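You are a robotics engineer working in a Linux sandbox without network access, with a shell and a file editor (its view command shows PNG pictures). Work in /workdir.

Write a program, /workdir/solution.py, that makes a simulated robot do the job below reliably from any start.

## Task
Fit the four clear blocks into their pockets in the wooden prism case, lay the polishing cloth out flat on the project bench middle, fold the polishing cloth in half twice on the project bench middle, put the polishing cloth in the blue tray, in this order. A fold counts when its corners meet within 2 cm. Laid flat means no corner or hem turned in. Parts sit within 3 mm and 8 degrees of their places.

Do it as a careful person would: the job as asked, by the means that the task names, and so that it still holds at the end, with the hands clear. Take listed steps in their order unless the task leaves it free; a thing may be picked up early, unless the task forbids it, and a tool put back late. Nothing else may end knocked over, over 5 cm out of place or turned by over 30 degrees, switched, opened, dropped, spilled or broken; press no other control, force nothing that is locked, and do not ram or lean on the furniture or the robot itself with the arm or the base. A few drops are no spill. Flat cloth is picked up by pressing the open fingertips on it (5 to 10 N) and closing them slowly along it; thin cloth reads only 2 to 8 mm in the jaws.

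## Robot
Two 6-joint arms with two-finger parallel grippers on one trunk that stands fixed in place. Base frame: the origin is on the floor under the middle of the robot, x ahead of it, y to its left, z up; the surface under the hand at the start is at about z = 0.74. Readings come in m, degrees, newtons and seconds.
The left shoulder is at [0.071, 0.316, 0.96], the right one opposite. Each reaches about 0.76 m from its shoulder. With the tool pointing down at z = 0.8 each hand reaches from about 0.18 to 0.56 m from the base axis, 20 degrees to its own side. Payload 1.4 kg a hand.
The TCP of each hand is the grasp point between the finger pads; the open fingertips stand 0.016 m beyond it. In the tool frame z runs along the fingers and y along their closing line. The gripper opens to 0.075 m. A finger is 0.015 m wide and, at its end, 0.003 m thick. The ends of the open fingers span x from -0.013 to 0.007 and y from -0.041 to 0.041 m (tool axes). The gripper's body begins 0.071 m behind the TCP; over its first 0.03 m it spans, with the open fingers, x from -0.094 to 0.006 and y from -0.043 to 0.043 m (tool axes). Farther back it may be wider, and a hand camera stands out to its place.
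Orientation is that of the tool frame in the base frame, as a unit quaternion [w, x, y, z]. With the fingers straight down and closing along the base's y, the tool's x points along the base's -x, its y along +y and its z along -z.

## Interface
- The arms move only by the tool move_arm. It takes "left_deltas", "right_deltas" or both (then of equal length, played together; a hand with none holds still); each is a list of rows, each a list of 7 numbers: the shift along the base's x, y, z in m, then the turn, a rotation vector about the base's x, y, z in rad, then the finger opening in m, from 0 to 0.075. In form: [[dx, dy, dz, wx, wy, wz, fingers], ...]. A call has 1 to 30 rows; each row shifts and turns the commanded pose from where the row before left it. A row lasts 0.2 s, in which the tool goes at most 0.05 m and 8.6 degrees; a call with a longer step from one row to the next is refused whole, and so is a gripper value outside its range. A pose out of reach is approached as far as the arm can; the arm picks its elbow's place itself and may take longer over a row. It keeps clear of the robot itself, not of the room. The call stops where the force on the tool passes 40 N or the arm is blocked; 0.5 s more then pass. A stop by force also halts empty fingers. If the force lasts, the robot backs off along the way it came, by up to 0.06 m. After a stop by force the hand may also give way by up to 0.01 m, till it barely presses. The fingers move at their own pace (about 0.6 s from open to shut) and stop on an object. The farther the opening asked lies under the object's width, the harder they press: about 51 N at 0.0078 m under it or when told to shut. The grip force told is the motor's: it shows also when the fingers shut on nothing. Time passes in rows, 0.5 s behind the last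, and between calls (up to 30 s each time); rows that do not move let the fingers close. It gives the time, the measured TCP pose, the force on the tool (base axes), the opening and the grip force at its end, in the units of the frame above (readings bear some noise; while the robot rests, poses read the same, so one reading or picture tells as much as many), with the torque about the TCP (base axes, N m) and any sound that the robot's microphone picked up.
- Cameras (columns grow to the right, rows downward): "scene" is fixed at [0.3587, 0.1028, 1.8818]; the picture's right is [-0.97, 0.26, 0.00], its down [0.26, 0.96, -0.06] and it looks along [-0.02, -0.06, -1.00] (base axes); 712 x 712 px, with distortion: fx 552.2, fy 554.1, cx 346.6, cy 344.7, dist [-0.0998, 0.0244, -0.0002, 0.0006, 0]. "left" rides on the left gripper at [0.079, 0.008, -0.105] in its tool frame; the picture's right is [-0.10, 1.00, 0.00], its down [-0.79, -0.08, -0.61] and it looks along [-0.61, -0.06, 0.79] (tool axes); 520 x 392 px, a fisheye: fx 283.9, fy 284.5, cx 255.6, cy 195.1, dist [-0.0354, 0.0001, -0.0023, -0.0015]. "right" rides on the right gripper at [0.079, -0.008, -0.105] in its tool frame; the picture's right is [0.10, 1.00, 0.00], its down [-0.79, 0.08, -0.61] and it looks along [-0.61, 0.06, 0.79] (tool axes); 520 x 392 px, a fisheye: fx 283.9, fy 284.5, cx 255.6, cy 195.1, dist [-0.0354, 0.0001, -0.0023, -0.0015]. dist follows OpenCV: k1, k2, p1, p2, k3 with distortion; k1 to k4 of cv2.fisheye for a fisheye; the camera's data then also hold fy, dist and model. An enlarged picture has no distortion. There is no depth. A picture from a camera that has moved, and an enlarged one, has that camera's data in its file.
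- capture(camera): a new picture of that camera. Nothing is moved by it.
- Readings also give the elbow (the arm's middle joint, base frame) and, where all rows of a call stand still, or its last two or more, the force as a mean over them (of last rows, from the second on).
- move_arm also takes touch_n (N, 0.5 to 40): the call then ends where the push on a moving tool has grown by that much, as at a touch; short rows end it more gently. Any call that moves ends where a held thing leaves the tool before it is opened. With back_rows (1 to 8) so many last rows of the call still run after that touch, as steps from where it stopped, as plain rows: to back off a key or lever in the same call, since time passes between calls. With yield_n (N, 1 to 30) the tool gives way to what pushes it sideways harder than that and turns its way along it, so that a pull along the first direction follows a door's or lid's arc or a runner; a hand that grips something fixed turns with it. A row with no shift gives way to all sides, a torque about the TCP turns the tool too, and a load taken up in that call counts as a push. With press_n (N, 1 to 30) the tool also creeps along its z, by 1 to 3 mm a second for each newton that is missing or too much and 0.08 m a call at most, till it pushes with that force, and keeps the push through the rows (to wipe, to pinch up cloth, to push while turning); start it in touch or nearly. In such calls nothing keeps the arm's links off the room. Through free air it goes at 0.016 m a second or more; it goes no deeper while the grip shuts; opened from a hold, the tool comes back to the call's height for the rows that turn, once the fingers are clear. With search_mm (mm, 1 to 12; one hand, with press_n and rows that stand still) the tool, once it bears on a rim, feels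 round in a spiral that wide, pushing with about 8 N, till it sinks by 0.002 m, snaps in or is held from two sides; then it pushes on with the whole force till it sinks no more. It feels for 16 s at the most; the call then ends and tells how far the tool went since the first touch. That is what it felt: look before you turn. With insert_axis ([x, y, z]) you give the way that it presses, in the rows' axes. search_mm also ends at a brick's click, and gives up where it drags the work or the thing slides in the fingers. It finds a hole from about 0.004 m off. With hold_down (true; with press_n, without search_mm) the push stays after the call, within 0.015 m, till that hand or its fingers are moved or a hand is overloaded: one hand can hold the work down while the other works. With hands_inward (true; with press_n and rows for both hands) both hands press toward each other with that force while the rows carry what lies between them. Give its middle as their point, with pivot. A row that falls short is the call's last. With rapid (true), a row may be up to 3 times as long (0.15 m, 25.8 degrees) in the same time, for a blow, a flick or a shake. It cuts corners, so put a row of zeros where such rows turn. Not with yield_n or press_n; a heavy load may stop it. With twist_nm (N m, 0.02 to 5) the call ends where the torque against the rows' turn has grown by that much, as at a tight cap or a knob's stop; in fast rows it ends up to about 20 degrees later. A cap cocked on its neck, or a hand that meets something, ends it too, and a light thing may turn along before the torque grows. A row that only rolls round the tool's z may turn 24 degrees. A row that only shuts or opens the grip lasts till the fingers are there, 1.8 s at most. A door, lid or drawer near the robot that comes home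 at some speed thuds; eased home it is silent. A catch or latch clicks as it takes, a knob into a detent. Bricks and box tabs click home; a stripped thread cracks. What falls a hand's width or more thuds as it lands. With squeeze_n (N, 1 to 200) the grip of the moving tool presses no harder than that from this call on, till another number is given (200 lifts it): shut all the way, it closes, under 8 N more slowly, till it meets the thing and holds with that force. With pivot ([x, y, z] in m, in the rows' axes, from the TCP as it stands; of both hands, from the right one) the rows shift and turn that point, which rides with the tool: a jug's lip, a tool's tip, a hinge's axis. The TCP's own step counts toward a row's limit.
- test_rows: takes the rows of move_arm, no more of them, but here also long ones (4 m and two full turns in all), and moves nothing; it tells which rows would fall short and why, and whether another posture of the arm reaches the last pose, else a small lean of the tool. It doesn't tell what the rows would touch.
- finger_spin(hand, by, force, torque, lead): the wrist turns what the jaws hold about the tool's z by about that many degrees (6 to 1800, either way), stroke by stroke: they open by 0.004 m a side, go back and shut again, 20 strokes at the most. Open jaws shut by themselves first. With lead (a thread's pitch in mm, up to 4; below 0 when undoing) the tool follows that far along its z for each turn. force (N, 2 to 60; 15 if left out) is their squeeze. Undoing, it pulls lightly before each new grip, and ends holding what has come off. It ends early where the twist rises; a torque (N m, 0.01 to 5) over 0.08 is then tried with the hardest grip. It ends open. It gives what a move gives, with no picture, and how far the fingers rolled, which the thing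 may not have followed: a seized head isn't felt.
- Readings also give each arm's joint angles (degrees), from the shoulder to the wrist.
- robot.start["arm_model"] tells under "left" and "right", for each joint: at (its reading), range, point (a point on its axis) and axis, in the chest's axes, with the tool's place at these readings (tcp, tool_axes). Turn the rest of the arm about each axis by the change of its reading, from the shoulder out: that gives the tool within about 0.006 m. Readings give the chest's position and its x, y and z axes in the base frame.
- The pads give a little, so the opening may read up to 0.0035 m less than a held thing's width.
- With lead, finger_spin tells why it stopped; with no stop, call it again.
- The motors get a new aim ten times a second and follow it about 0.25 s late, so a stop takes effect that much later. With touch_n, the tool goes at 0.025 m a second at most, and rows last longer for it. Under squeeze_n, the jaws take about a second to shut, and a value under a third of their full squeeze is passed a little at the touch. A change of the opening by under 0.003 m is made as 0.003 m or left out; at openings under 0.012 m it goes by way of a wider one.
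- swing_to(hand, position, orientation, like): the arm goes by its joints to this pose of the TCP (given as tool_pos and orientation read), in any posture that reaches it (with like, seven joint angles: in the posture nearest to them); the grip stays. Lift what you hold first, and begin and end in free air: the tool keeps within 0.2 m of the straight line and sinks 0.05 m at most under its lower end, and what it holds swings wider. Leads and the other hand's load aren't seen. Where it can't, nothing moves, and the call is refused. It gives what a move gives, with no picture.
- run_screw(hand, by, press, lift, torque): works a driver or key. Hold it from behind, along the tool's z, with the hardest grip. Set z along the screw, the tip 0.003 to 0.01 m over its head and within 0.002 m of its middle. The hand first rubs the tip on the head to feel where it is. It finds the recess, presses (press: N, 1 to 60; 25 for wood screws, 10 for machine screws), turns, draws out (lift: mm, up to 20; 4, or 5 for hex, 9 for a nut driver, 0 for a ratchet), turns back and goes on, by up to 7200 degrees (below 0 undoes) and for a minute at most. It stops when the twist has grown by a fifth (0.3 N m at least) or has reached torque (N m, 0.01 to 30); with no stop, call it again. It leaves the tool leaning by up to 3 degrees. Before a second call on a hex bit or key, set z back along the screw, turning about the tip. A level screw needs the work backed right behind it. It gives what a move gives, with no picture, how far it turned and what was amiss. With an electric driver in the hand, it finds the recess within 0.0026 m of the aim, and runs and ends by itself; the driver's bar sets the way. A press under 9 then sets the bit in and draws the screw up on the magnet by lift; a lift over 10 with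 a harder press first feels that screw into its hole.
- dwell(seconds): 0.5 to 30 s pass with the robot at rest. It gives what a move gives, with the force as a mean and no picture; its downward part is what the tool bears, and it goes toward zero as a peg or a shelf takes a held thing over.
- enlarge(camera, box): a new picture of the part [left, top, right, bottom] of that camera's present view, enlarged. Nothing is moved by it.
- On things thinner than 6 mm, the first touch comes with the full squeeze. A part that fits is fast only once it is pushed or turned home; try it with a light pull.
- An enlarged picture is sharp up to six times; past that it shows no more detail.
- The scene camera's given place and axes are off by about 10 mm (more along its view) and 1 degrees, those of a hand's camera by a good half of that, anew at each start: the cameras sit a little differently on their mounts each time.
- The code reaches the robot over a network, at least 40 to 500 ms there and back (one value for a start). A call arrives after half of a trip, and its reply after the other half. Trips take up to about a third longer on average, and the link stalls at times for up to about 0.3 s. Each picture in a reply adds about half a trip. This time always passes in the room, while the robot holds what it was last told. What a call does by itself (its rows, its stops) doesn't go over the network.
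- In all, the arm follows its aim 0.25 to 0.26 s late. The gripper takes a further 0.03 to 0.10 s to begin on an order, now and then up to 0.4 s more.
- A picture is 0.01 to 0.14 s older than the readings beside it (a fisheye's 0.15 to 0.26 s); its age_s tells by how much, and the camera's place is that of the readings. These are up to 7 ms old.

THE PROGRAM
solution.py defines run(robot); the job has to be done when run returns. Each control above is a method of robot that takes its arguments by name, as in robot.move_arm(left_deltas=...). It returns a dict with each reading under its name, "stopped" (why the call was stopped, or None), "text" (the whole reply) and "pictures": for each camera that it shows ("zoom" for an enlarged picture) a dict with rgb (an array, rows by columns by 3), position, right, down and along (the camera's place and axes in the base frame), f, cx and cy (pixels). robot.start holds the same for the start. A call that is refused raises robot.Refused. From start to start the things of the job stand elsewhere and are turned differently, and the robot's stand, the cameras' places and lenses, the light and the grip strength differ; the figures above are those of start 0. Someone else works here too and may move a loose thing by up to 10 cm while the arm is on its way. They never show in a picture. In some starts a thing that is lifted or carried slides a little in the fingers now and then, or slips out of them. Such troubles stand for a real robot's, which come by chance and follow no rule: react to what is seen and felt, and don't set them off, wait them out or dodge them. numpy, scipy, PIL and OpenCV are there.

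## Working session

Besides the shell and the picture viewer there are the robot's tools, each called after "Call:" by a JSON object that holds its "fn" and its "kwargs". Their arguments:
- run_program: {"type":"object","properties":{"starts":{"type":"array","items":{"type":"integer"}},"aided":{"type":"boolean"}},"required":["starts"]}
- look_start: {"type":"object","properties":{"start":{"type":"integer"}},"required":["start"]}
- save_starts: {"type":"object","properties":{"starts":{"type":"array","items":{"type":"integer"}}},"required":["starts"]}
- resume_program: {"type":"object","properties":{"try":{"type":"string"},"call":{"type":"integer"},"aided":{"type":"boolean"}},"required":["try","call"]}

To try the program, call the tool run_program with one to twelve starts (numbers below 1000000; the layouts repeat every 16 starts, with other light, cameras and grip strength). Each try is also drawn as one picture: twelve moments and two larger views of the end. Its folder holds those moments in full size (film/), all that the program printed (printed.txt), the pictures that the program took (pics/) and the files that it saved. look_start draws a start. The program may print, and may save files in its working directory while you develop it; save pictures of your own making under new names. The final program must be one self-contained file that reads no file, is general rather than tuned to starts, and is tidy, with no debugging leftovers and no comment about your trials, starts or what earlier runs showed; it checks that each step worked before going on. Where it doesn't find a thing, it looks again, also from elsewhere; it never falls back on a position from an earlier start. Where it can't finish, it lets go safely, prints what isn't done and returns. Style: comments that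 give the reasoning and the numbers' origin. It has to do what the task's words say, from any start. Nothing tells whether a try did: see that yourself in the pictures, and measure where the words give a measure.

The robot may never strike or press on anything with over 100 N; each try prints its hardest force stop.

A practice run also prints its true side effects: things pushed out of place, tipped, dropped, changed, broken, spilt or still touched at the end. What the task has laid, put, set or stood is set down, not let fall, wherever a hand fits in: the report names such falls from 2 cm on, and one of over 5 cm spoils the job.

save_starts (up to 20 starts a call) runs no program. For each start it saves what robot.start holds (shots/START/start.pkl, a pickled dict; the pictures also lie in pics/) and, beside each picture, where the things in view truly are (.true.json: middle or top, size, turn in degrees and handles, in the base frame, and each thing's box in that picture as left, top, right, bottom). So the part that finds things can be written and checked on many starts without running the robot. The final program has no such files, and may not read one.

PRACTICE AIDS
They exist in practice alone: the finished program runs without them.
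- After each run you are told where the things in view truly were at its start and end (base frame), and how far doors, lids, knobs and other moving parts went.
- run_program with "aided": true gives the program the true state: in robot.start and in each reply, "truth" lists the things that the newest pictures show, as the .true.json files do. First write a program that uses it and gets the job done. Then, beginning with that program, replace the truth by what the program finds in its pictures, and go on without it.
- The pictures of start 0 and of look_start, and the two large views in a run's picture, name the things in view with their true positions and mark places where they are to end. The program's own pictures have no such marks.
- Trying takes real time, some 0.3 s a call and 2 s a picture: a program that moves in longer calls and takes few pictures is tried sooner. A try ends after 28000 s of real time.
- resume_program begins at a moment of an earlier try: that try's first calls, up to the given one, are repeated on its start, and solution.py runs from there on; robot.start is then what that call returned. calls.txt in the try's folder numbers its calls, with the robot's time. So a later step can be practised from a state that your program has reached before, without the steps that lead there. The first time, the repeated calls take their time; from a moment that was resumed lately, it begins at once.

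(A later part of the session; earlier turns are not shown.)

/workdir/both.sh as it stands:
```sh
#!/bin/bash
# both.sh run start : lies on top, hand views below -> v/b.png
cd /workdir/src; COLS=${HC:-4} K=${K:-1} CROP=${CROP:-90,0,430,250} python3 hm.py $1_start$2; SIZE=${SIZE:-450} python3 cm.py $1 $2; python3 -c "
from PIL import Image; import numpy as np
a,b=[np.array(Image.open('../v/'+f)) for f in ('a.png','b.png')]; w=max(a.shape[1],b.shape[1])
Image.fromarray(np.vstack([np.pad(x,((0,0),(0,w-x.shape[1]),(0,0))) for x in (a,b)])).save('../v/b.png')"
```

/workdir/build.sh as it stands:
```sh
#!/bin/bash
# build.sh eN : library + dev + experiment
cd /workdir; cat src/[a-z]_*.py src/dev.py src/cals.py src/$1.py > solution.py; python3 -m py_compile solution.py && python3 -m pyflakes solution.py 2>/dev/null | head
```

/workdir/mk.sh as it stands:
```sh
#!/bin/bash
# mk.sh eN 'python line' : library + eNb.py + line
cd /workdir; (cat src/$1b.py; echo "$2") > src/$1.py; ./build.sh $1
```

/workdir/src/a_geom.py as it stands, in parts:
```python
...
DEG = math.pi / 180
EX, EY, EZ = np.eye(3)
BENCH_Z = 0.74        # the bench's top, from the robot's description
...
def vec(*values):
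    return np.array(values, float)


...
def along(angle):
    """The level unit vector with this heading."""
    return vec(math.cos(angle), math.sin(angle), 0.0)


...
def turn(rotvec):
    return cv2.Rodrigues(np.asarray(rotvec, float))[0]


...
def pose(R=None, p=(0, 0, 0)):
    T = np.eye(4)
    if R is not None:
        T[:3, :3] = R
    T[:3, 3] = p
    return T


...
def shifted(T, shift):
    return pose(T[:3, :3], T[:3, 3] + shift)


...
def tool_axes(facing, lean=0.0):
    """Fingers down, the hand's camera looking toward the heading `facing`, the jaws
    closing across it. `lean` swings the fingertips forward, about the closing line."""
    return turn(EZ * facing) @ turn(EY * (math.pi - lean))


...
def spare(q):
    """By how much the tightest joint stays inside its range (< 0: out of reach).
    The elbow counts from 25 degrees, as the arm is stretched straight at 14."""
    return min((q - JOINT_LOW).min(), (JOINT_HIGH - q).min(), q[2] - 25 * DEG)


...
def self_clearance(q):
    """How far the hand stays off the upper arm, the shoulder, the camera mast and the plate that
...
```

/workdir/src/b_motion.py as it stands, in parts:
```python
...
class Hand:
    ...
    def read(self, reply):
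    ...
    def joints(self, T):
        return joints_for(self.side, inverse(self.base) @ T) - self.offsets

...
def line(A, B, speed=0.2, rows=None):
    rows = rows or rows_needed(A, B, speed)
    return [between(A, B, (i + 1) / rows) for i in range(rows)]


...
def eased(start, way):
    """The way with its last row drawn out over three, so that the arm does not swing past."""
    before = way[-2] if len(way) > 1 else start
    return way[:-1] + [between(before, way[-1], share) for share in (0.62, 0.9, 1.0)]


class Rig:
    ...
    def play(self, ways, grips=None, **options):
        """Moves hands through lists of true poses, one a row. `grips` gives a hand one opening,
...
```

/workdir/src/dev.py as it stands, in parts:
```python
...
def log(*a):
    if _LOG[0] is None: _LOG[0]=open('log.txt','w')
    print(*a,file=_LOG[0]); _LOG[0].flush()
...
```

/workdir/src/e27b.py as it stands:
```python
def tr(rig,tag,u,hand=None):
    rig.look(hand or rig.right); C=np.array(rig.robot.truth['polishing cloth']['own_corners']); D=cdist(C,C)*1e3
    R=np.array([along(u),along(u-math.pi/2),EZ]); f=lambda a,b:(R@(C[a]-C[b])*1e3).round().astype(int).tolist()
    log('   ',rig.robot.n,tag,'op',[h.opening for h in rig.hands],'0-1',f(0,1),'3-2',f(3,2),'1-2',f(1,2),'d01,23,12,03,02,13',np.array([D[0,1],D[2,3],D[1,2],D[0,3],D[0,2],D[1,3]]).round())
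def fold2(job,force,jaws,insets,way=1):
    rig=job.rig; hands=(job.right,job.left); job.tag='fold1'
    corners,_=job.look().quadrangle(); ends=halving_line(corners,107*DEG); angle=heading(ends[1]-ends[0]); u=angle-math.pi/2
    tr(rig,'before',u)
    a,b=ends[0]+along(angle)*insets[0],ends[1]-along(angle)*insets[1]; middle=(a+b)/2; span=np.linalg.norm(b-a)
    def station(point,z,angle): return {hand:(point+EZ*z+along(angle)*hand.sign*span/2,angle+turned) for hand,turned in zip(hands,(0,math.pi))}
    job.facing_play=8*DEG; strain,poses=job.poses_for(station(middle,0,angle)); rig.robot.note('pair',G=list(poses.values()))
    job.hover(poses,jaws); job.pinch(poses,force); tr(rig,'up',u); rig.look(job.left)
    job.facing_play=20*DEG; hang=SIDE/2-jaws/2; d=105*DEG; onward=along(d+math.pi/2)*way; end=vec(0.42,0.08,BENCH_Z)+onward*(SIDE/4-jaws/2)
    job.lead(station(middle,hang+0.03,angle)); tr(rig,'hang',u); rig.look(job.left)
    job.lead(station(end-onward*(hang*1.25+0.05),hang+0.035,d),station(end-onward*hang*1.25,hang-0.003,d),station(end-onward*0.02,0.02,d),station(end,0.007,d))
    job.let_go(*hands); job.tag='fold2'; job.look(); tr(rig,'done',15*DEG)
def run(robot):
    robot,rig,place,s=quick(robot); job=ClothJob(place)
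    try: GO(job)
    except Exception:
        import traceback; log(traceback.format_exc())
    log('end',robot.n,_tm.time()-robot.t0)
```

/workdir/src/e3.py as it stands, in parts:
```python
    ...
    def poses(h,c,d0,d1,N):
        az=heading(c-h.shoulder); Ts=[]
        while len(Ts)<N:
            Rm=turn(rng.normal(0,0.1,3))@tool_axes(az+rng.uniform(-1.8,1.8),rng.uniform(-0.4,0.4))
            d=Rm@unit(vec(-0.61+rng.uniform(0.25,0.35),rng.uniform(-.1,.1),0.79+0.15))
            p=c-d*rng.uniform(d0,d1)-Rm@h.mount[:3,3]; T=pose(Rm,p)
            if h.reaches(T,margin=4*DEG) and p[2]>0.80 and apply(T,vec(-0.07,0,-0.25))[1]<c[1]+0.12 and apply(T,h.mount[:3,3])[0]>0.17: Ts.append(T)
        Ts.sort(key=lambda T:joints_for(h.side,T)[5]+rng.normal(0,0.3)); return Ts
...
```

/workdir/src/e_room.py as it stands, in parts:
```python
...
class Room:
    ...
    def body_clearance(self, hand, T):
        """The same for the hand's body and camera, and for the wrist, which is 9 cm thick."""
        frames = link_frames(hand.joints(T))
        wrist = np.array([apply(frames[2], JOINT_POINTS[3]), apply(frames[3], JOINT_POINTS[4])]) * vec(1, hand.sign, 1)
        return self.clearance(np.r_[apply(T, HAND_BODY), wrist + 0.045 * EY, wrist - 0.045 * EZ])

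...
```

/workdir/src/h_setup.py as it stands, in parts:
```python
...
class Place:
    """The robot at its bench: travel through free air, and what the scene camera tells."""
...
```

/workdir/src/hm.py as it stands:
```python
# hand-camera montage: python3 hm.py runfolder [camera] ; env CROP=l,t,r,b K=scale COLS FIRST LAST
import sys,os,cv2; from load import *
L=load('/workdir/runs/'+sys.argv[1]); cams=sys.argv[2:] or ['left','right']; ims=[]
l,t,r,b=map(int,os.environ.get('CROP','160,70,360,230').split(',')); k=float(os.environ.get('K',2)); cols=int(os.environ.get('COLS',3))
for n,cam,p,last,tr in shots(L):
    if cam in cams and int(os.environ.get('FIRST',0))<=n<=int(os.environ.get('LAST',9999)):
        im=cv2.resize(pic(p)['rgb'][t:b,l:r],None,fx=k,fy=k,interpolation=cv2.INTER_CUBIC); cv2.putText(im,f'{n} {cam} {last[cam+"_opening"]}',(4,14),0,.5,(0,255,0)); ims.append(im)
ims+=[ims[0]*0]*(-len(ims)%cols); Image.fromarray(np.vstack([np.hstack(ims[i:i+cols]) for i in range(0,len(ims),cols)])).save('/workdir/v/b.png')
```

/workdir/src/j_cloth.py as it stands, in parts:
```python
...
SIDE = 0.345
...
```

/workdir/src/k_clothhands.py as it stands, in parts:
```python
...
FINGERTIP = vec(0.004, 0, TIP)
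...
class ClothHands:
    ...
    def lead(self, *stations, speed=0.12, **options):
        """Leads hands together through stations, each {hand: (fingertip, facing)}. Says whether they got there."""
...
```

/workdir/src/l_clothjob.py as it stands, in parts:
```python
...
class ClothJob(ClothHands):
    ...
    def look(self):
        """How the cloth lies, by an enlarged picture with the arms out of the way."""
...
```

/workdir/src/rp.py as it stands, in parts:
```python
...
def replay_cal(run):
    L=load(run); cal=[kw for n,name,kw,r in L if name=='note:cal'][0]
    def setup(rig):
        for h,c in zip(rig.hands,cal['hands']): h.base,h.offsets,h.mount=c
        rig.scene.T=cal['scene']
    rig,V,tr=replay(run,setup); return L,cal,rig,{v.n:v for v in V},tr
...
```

View /workdir/v/b.png

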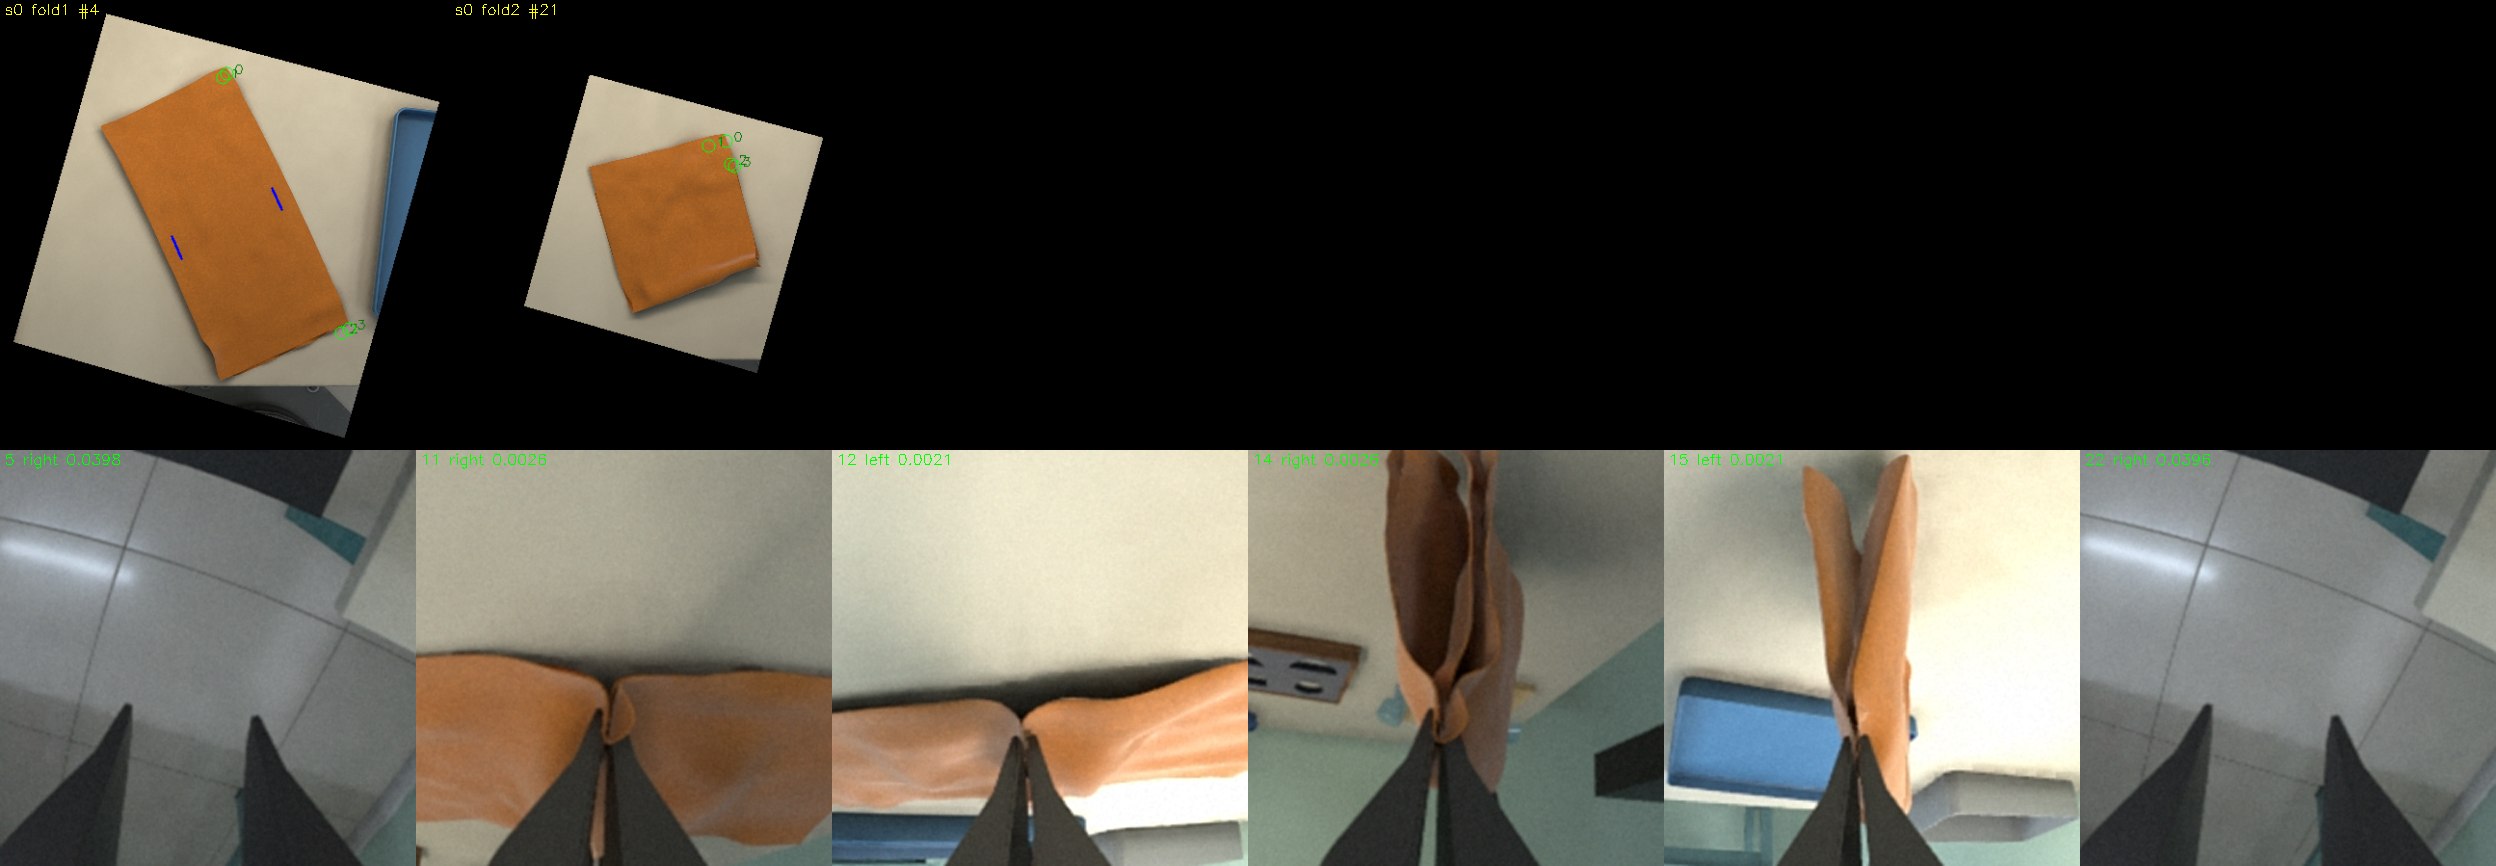

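```bash
cd /workdir; python3 - <<'E'
s=open('src/e27b.py').read()
a=s.index("    job.lead(station(end-onward*(hang*1.25"); b=s.index("    job.let_go")
s=s[:a]+'''    for back,z in path(hang):
        job.lead(station(end-onward*back,z,d),speed=SPEED); tr(rig,f'drag {back:.3f} {z:.3f}',15*DEG)
'''+s[b:]
s=s.replace("way=1):","path,way=1,x=0.42):").replace("vec(0.42,0.08","vec(x,0.08")
open('src/e27b.py','w').write('SPEED=0.12\n'+s)
E
./mk.sh e27 'GO=lambda job: fold2(job,20,0.054,(0.017,0.017),lambda h:[(0.33,h+0.035),(0.28,h),(0.22,h-0.02),(0.16,h-0.04),(0.09,h-0.08),(0.02,0.02),(0,0.007)],x=0.36)'
```

```text
(no output)
```

Call:
{"fn": "resume_program", "kwargs": {"try": "020_start0", "call": 104, "aided": true}}

```text
start 0: the program ran to its end; ended at 375 s after 39 calls; force stops 0; side effects: none; picture: runs/037_start0/film.png
truly, at the start (base frame, m): wooden prism case middle [0.608, 0.378, 0.75], turned 172.0 degrees; triangular prism middle [0.346, 0.395, 0.765], turned -70.0 degrees; half-round block middle [0.266, 0.523, 0.754], turned -86.0 degrees; oblong block middle [0.436, 0.367, 0.765], turned -126.0 degrees; round block middle [0.458, 0.475, 0.759], turned -96.0 degrees; polishing cloth middle [0.446, 0.063, 0.764], its own corners [[0.435, 0.18, 0.741], [0.477, 0.101, 0.741], [0.435, -0.082, 0.741], [0.411, 0.116, 0.776]], 17% lying open; cloth tray top [0.451, -0.242, 0.744], turned -96.0 degrees; prism board middle [0.369, 0.438, 0.746], turned -90.0 degrees; blue tray middle [0.451, -0.242, 0.752], turned -96.0 degrees
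truly, at the end (base frame, m): wooden prism case middle [0.608, 0.378, 0.75], turned 172.0 degrees; triangular prism middle [0.346, 0.395, 0.765], turned -70.0 degrees; half-round block middle [0.266, 0.523, 0.754], turned -86.0 degrees; oblong block middle [0.436, 0.367, 0.765], turned -126.0 degrees; round block middle [0.458, 0.475, 0.759], turned -96.0 degrees; polishing cloth middle [0.355, 0.08, 0.745], its own corners [[0.472, 0.023, 0.741], [0.465, 0.027, 0.741], [0.448, 0.03, 0.741], [0.435, 0.013, 0.741]], 26% lying open; project bench middle top [0.49, 0.108, 0.74], turned -90.0 degrees; cloth tray top [0.451, -0.242, 0.744], turned -96.0 degrees; prism board middle [0.369, 0.438, 0.746], turned -90.0 degrees
```

```bash
cd /workdir; cat runs/037_start0/log.txt | cut -c1-220; CROP=100,0,420,280 K=1.2 HC=6 SIZE=380 ./both.sh 037 0
```

```text
4 == fold1 share 0.52 quad [176. 356. 173. 350.] flaw 6 open 0.5 top 0.756 mid [0.486 0.008] d01,23,12,03,02,13 [  6.  11. 350. 353. 353. 350.] 
    5 before op [0.0397, 0.0398] 0-1 [3, 6, 0] 3-2 [0, 11, 2] 1-2 [350, 7, 0] d01,23,12,03,02,13 [  6.  11. 350. 353. 353. 350.]
   9 right shut [-3.1 -2.2 -3.  -1.6  0.1 -0.3] F [ 0.21  0.16 22.62] 0.0079 7.5 [114.  26.]
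   9 left shut [-6.7  5.2 -4.9  1.7  1.8  1.3] F [-1.15  1.71 25.27] 0.0074 8.2 [-64.  37.]
   up [0.003, 0.0022]
    11 up op [0.0022, 0.003] 0-1 [0, 8, 0] 3-2 [2, 9, 1] 1-2 [299, 2, 0] d01,23,12,03,02,13 [  8.   9. 299. 297. 299. 297.]
    14 hang op [0.0022, 0.003] 0-1 [-1, 12, 1] 3-2 [-24, 12, -1] 1-2 [0, -2, -13] d01,23,12,03,02,13 [12. 26. 13. 25. 15. 30.]
    17 drag 0.330 0.180 op [0.0022, 0.0029] 0-1 [5, 18, 4] 3-2 [-6, 17, 7] 1-2 [26, 36, 6] d01,23,12,03,02,13 [19. 19. 44. 51. 62. 36.]
    19 drag 0.280 0.145 op [0.0022, 0.0029] 0-1 [0, 16, 1] 3-2 [-28, 22, -4] 1-2 [12, 18, -3] d01,23,12,03,02,13 [16. 35. 21. 41. 35. 40.]
    21 drag 0.220 0.126 op [0.0022, 0.0029] 0-1 [13, 11, -1] 3-2 [-21, 18, 0] 1-2 [14, 15, 1] d01,23,12,03,02,13 [17. 28. 20. 48. 37. 35.]
    23 drag 0.160 0.105 op [0.0022, 0.0029] 0-1 [11, 8, 0] 3-2 [-16, 16, 0] 1-2 [14, 13, 0] d01,23,12,03,02,13 [14. 23. 19. 41. 33. 30.]
    25 drag 0.090 0.065 op [0.0022, 0.0029] 0-1 [8, 7, -2] 3-2 [-15, 14, 0] 1-2 [15, 12, 2] d01,23,12,03,02,13 [11. 20. 20. 39. 31. 30.]
    27 drag 0.020 0.020 op [0.0022, 0.0029] 0-1 [7, 5, -1] 3-2 [-15, 14, 0] 1-2 [16, 11, 1] d01,23,12,03,02,13 [ 9. 20. 19. 38. 28. 31.]
    29 drag 0.000 0.007 op [0.0022, 0.0029] 0-1 [5, 5, 0] 3-2 [-15, 13, 0] 1-2 [16, 9, 0] d01,23,12,03,02,13 [ 7. 19. 18. 36. 25. 31.]
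34 == fold2 share 0.27 quad [174. 173. 178. 192.] flaw 9 open 0.26 top 0.773 mid [0.455 0.023] d01,23,12,03,02,13 [ 8. 21. 17. 38. 25. 33.] C [[17, 0, 0], [10, 4, 0], [-7, 7, 0], [-20, -10, 0]] 
    35 done op [0.0402, 0.0399] 0-1 [6, 6, 0] 3-2 [-17, 13, 0] 1-2 [16, 7, 0] d01,23,12,03,02,13 [ 8. 21. 17. 38. 25. 33.]
end 35 225.8935067653656
```

View /workdir/v/b.png

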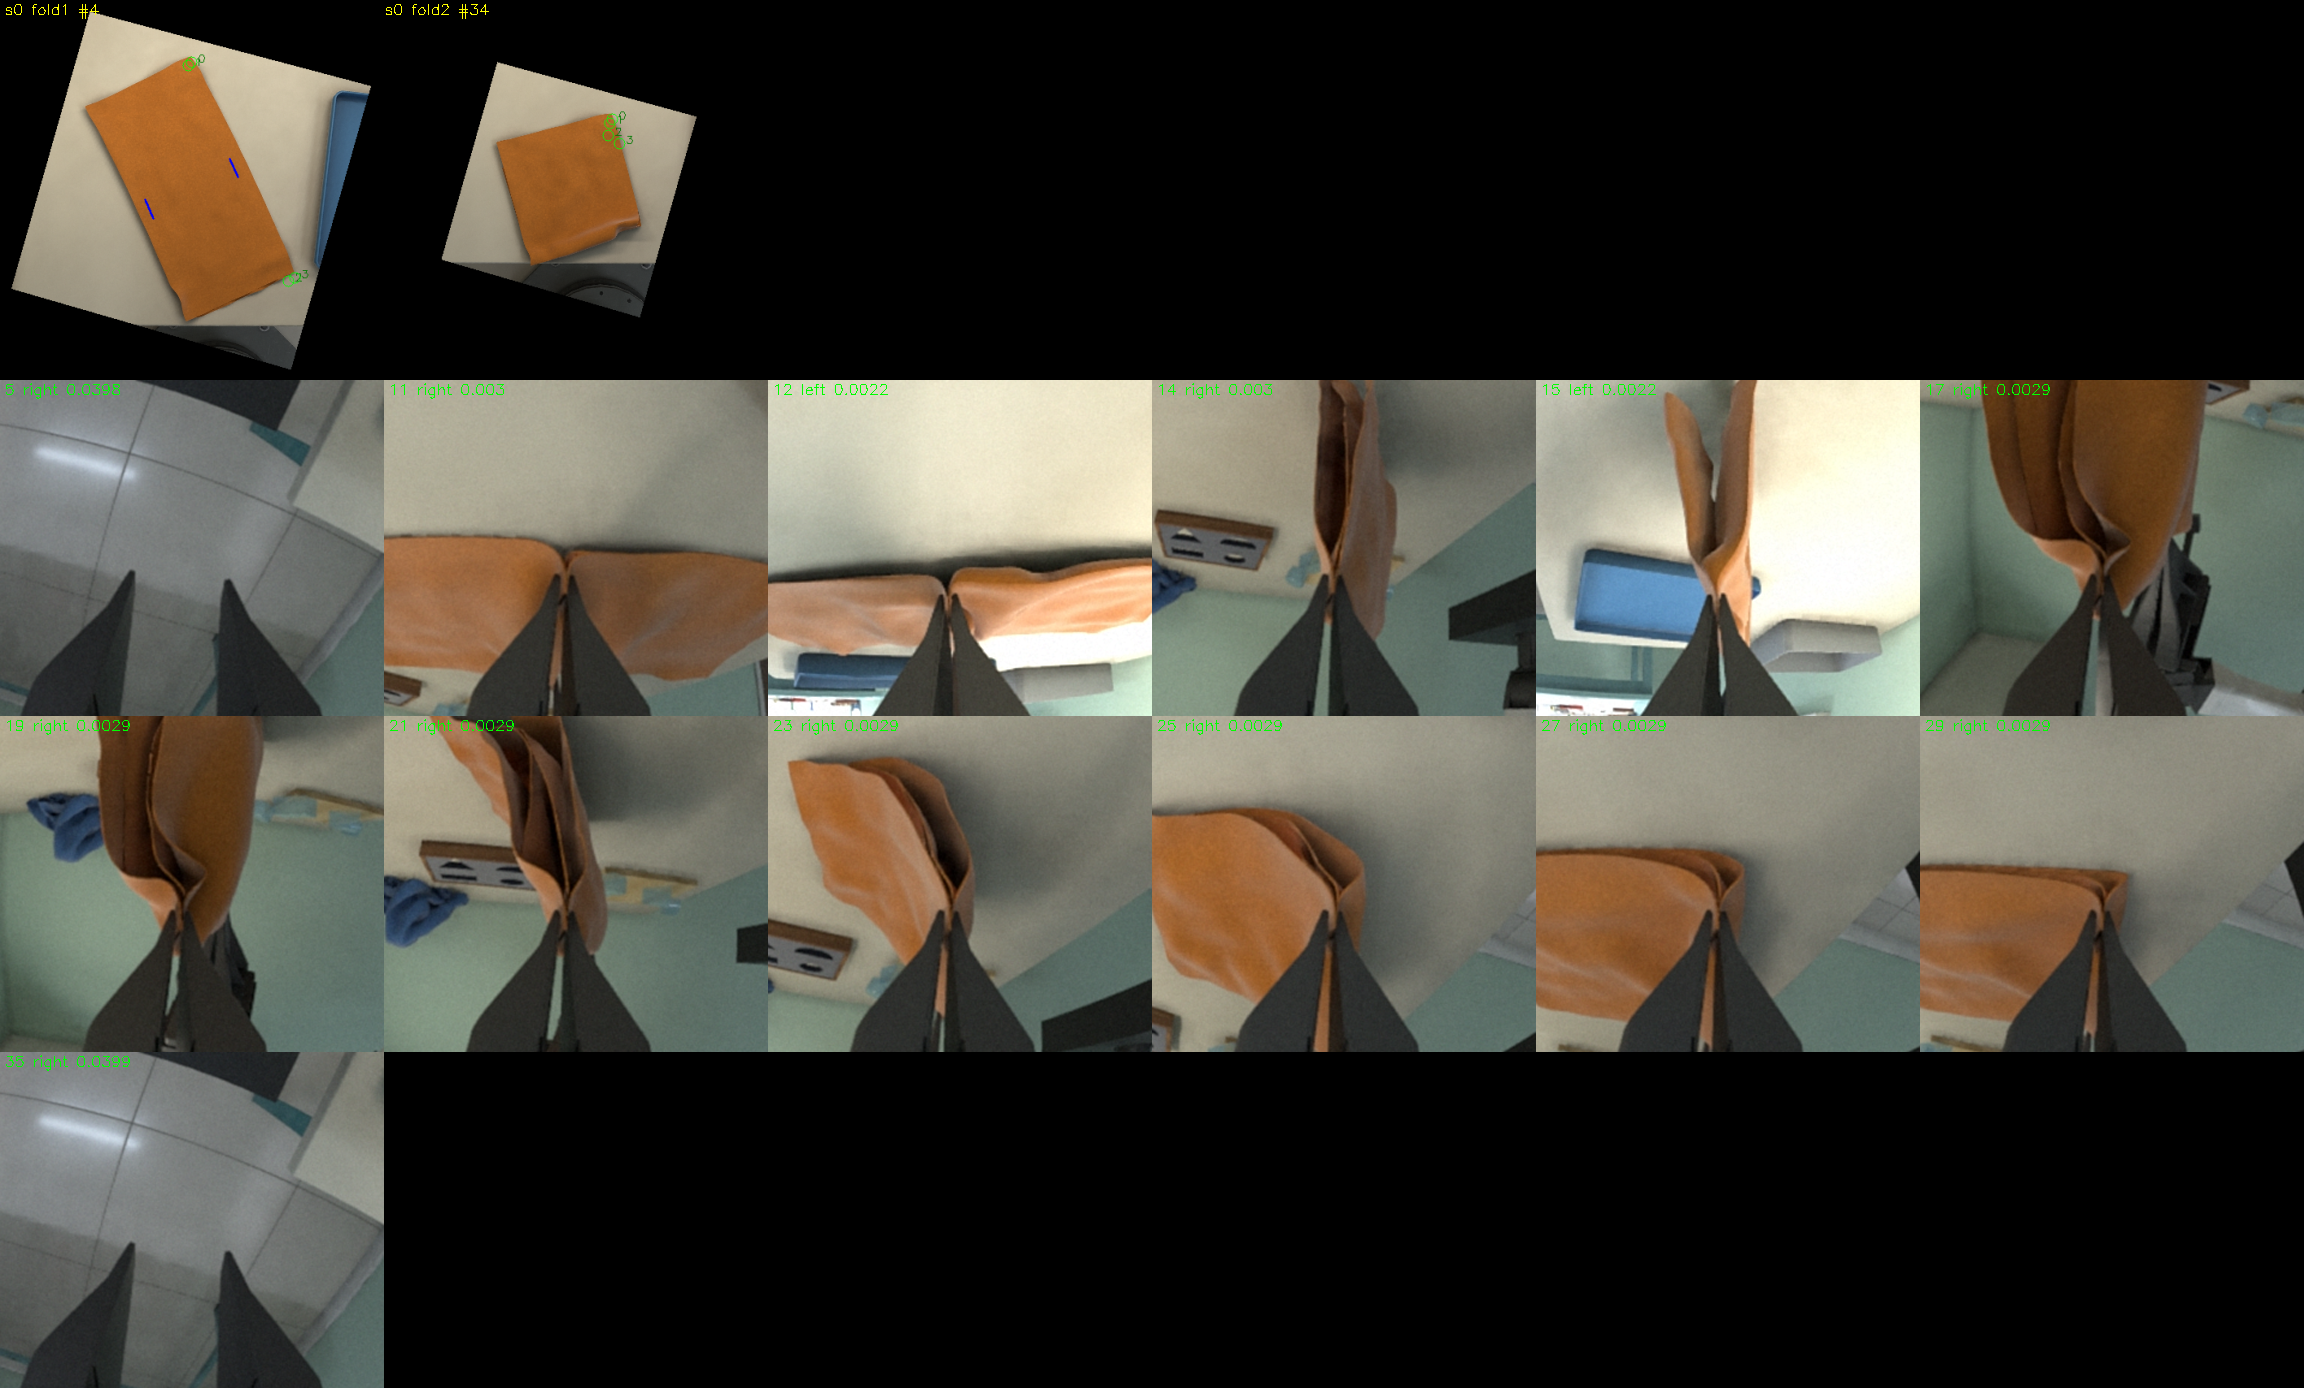

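```bash
cd /workdir/src; cat > z3.py <<'E'
from rp import *
L,cal,rig,V,tr=replay_cal('/workdir/runs/037_start0')
place=Place(rig); place.room.front,place.room.left=0.15,0.8
def tool(tip,facing,lean,line,roll):
    R=turn(along(line)*roll)@tool_axes(facing,lean); return pose(R,tip-R@FINGERTIP)
def ok(hand,T):
    q=hand.joints(T); return min((spare(q)-2*DEG)/(12*DEG),self_clearance(q)/0.02,(place.room.body_clearance(hand,T)-0.004)/0.02)
for ang in (90,105,120):
  for y in (0.08,0.14,0.2):
    for rollv in (0,30,45):
      out=[]
      for hand,t in ((rig.right,0),(rig.left,math.pi)):
        a=ang*DEG; on=along(a+math.pi/2); mid=vec(0.42,y,BENCH_Z); end=mid+on*0.1
        st=[(mid,0,0),(mid,0.18,0),(end-on*0.26,0.17,rollv),(end-on*0.15,0.1,rollv),(end,0.007,rollv)]
        good=[l for l in range(0,60,5) if min(ok(hand,tool(p+EZ*z+along(a)*hand.sign*0.07,a+t,l*DEG,a,-r*DEG)) for p,z,r in st)>0]
        out.append(good)
      print(ang,y,rollv,out)
T=tool(vec(0.4,0,0.74),90*DEG,0,90*DEG,-45*DEG); print(T)
E
python3 z3.py
```

```text
90 0.08 0 [[], []]
90 0.08 30 [[10, 15, 20, 25, 30, 35, 40], [0, 5, 10, 15, 20, 25, 30, 35, 40]]
90 0.08 45 [[], [0, 5, 10]]
90 0.14 0 [[], []]
90 0.14 30 [[25, 30, 35, 40], [0, 5, 10, 15, 20, 25, 30, 35, 40]]
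90 0.14 45 [[], [0, 5, 10]]
90 0.2 0 [[], []]
90 0.2 30 [[40], [0, 5, 10, 15, 20, 25, 30, 35, 40]]
90 0.2 45 [[], []]
105 0.08 0 [[], [30, 35, 40, 45]]
105 0.08 30 [[20, 25, 30, 35, 40], [0, 5, 10, 15, 20, 25, 30, 35, 40]]
105 0.08 45 [[20, 25, 30, 35], []]
105 0.14 0 [[], [30, 35, 40, 45]]
105 0.14 30 [[], [0, 5, 10, 15, 20, 25, 30]]
105 0.14 45 [[35], []]
105 0.2 0 [[], [40, 45]]
105 0.2 30 [[], [0, 5, 10, 15, 20]]
105 0.2 45 [[], []]
120 0.08 0 [[], [15, 20, 25, 30, 35]]
120 0.08 30 [[], []]
120 0.08 45 [[], []]
120 0.14 0 [[], [10, 15, 20, 25, 30, 35]]
120 0.14 30 [[], []]
120 0.14 45 [[], []]
120 0.2 0 [[], [10, 15, 20, 25, 30]]
120 0.2 30 [[], []]
120 0.2 45 [[], []]
[[ 0.     -0.7071  0.7071  0.3887]
 [-1.      0.      0.      0.004 ]
 [-0.     -0.7071 -0.7071  0.7513]
 [ 0.      0.      0.      1.    ]]
```

```bash
cd /workdir; cat > src/e28b.py <<'E'
exec(open('/workdir/src/e27b.py').read()) if False else None
E
python3 - <<'E'
s=open('/workdir/src/e27b.py').read()
a=s.index("    job.facing_play=20*DEG; hang"); b=s.index("def run(")
s=s[:a]+'''    hang=SIDE/2-jaws/2; d=line_to*DEG; onward=along(d+math.pi/2)*way; end=vec(x,0.08,BENCH_Z)+onward*(SIDE/4-jaws/2)
    def carried(p,z,ang,roll):
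        M=pose(turn(along(ang)*-way*roll*DEG)@turn(EZ*(ang-angle)),p+EZ*z)@pose(None,-middle); return {h:M@T for h,T in poses.items()}
    state=[np.r_[middle,0.012,angle,0]]
    def go(*sts,speed=SPEED):
        ways={h:[] for h in hands}
        for p,z,ang,roll in sts:
            g=np.r_[p,z,ang,roll]; n=int(max(np.linalg.norm((g-state[0])[:4])/(0.2*speed),abs(g[4]-state[0][4])/(5*DEG),abs(g[5]-state[0][5])/5))+1
            for m in np.linspace(state[0],g,n+1)[1:]:
                for h,T in carried(m[:3],*m[3:]).items(): ways[h].append(T)
            state[0]=g
        log('     spare',[round(min(spare(h.joints(T)) for T in w)/DEG) for h,w in ways.items()],rig.play({h:eased(h.aim,w) for h,w in ways.items()}))
    go((middle,hang+0.03,angle,0)); tr(rig,'hang',u); rig.look(job.left)
    for back,z,roll in path(hang):
        go((end-onward*back,z,d,roll)); tr(rig,f'drag {back:.3f} {z:.3f}',d-math.pi/2)
    rig.look(job.left)
    rig.play({h:[h.aim]*4 for h in hands},{h:np.linspace(0.014,0.026,4) for h in hands})
    rig.play({h:line(h.aim,shifted(h.aim,onward*0.04*math.sin(roll*DEG)+EZ*0.04),rows=3)+line(shifted(h.aim,onward*0.04*math.sin(roll*DEG)+EZ*0.04),shifted(h.aim,onward*0.04*math.sin(roll*DEG)+EZ*0.09),rows=2) for h in hands})
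    job.tag='fold2'; job.look(); tr(rig,'done',d-math.pi/2)
'''+s[b:]
s=s.replace("way=1,x=0.42","way=1,x=0.42,line_to=92")
open('/workdir/src/e28b.py','w').write(s)
E
./mk.sh e28 'GO=lambda job: fold2(job,20,0.054,(0.017,0.017),lambda h:[(0.29,h+0.03,32),(0.25,h,32),(0.19,h-0.025,32),(0.12,h-0.06,35),(0.02,0.02,38),(0,0.008,38)],x=0.40)'
```

```text
(no output)
```

Call:
{"fn": "resume_program", "kwargs": {"try": "020_start0", "call": 104, "aided": true}}

```text
start 0: the program ran to its end; ended at 367 s after 39 calls; force stops 0; side effects: none; picture: runs/038_start0/film.png
truly, at the start (base frame, m): wooden prism case middle [0.608, 0.378, 0.75], turned 172.0 degrees; triangular prism middle [0.346, 0.395, 0.765], turned -70.0 degrees; half-round block middle [0.266, 0.523, 0.754], turned -86.0 degrees; oblong block middle [0.436, 0.367, 0.765], turned -126.0 degrees; round block middle [0.458, 0.475, 0.759], turned -96.0 degrees; polishing cloth middle [0.446, 0.063, 0.764], its own corners [[0.435, 0.18, 0.741], [0.477, 0.101, 0.741], [0.435, -0.082, 0.741], [0.411, 0.116, 0.776]], 17% lying open; cloth tray top [0.451, -0.242, 0.744], turned -96.0 degrees; prism board middle [0.369, 0.438, 0.746], turned -90.0 degrees; blue tray middle [0.451, -0.242, 0.752], turned -96.0 degrees
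truly, at the end (base frame, m): wooden prism case middle [0.608, 0.378, 0.75], turned 172.0 degrees; triangular prism middle [0.346, 0.395, 0.765], turned -70.0 degrees; half-round block middle [0.266, 0.523, 0.754], turned -86.0 degrees; oblong block middle [0.436, 0.367, 0.765], turned -126.0 degrees; round block middle [0.458, 0.475, 0.759], turned -96.0 degrees; polishing cloth middle [0.402, 0.079, 0.744], its own corners [[0.494, 0.005, 0.741], [0.502, 0.015, 0.741], [0.479, 0.001, 0.744], [0.48, -0.003, 0.741]], 26% lying open; project bench middle top [0.49, 0.108, 0.74], turned -90.0 degrees; cloth tray top [0.451, -0.242, 0.744], turned -96.0 degrees; prism board middle [0.369, 0.438, 0.746], turned -90.0 degrees
```

```bash
cd /workdir; cat runs/038_start0/log.txt | cut -c1-220; CROP=100,0,420,280 K=1.2 HC=6 SIZE=380 ./both.sh 038 0
```

```text
4 == fold1 share 0.52 quad [176. 356. 173. 350.] flaw 6 open 0.5 top 0.756 mid [0.486 0.008] d01,23,12,03,02,13 [  6.  11. 350. 353. 353. 350.] 
    5 before op [0.0397, 0.0398] 0-1 [3, 6, 0] 3-2 [0, 11, 2] 1-2 [350, 7, 0] d01,23,12,03,02,13 [  6.  11. 350. 353. 353. 350.]
   9 right shut [-2.4 -1.9 -0.6 -1.8 -0.1 -0.7] F [-0.88 -0.46 22.32] 0.0061 9.1 [114.  26.]
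   9 left shut [-6.7  5.3 -5.8  1.8  1.6  1.1] F [-1.26  1.55 24.32] 0.0064 32.0 [-64.  37.]
   up [0.0025, 0.0024]
    11 up op [0.0024, 0.0025] 0-1 [3, 5, 0] 3-2 [2, 9, 2] 1-2 [293, -6, 0] d01,23,12,03,02,13 [  6.   9. 293. 294. 297. 291.]
     spare [-12, 49] None
    14 hang op [0.0024, 0.0025] 0-1 [0, 1, 7] 3-2 [-17, 14, -5] 1-2 [3, -4, -22] d01,23,12,03,02,13 [ 7. 22. 23. 28. 16. 32.]
     spare [-12, 41] None
    17 drag 0.290 0.175 op [0.0024, 0.0024] 0-1 [2, 9, 10] 3-2 [-14, 13, -5] 1-2 [3, -13, -18] d01,23,12,03,02,13 [14. 20. 22. 26. 10. 34.]
     spare [22, 41] None
    19 drag 0.250 0.145 op [0.0024, 0.0024] 0-1 [0, 7, 0] 3-2 [-10, 9, -6] 1-2 [24, -15, -6] d01,23,12,03,02,13 [ 7. 15. 29. 38. 25. 41.]
     spare [48, 42] None
    21 drag 0.190 0.120 op [0.0024, 0.0024] 0-1 [-2, 4, 0] 3-2 [-7, 10, -11] 1-2 [25, -9, -11] d01,23,12,03,02,13 [ 4. 16. 29. 34. 26. 38.]
     spare [55, 38] None
    23 drag 0.120 0.085 op [0.0024, 0.0023] 0-1 [-5, 4, 1] 3-2 [-3, 9, -9] 1-2 [26, -9, -9] d01,23,12,03,02,13 [ 6. 13. 29. 28. 23. 35.]
     spare [41, 10] None
    25 drag 0.020 0.020 op [0.0024, 0.0023] 0-1 [-7, 6, 1] 3-2 [0, 6, -7] 1-2 [25, -12, -7] d01,23,12,03,02,13 [ 9.  9. 29. 22. 20. 31.]
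     spare [38, 7] None
    27 drag 0.000 0.008 op [0.0024, 0.0023] 0-1 [-8, 8, 1] 3-2 [1, 5, -4] 1-2 [23, -12, -4] d01,23,12,03,02,13 [11.  6. 27. 17. 16. 28.]
34 == fold2 share 0.27 quad [177. 179. 178. 185.] flaw 12 open 0.26 top 0.763 mid [0.489 0.005] d01,23,12,03,02,13 [13.  5. 27. 16. 16. 28.] C [[5, 0, -1], [13, 10, -1], [-10, -4, 2], [-9, -8, -1]] 
    35 done op [0.0264, 0.0261] 0-1 [-8, 10, 0] 3-2 [1, 4, -3] 1-2 [23, -13, -3] d01,23,12,03,02,13 [13.  5. 27. 16. 16. 28.]
end 35 280.307904958725
```

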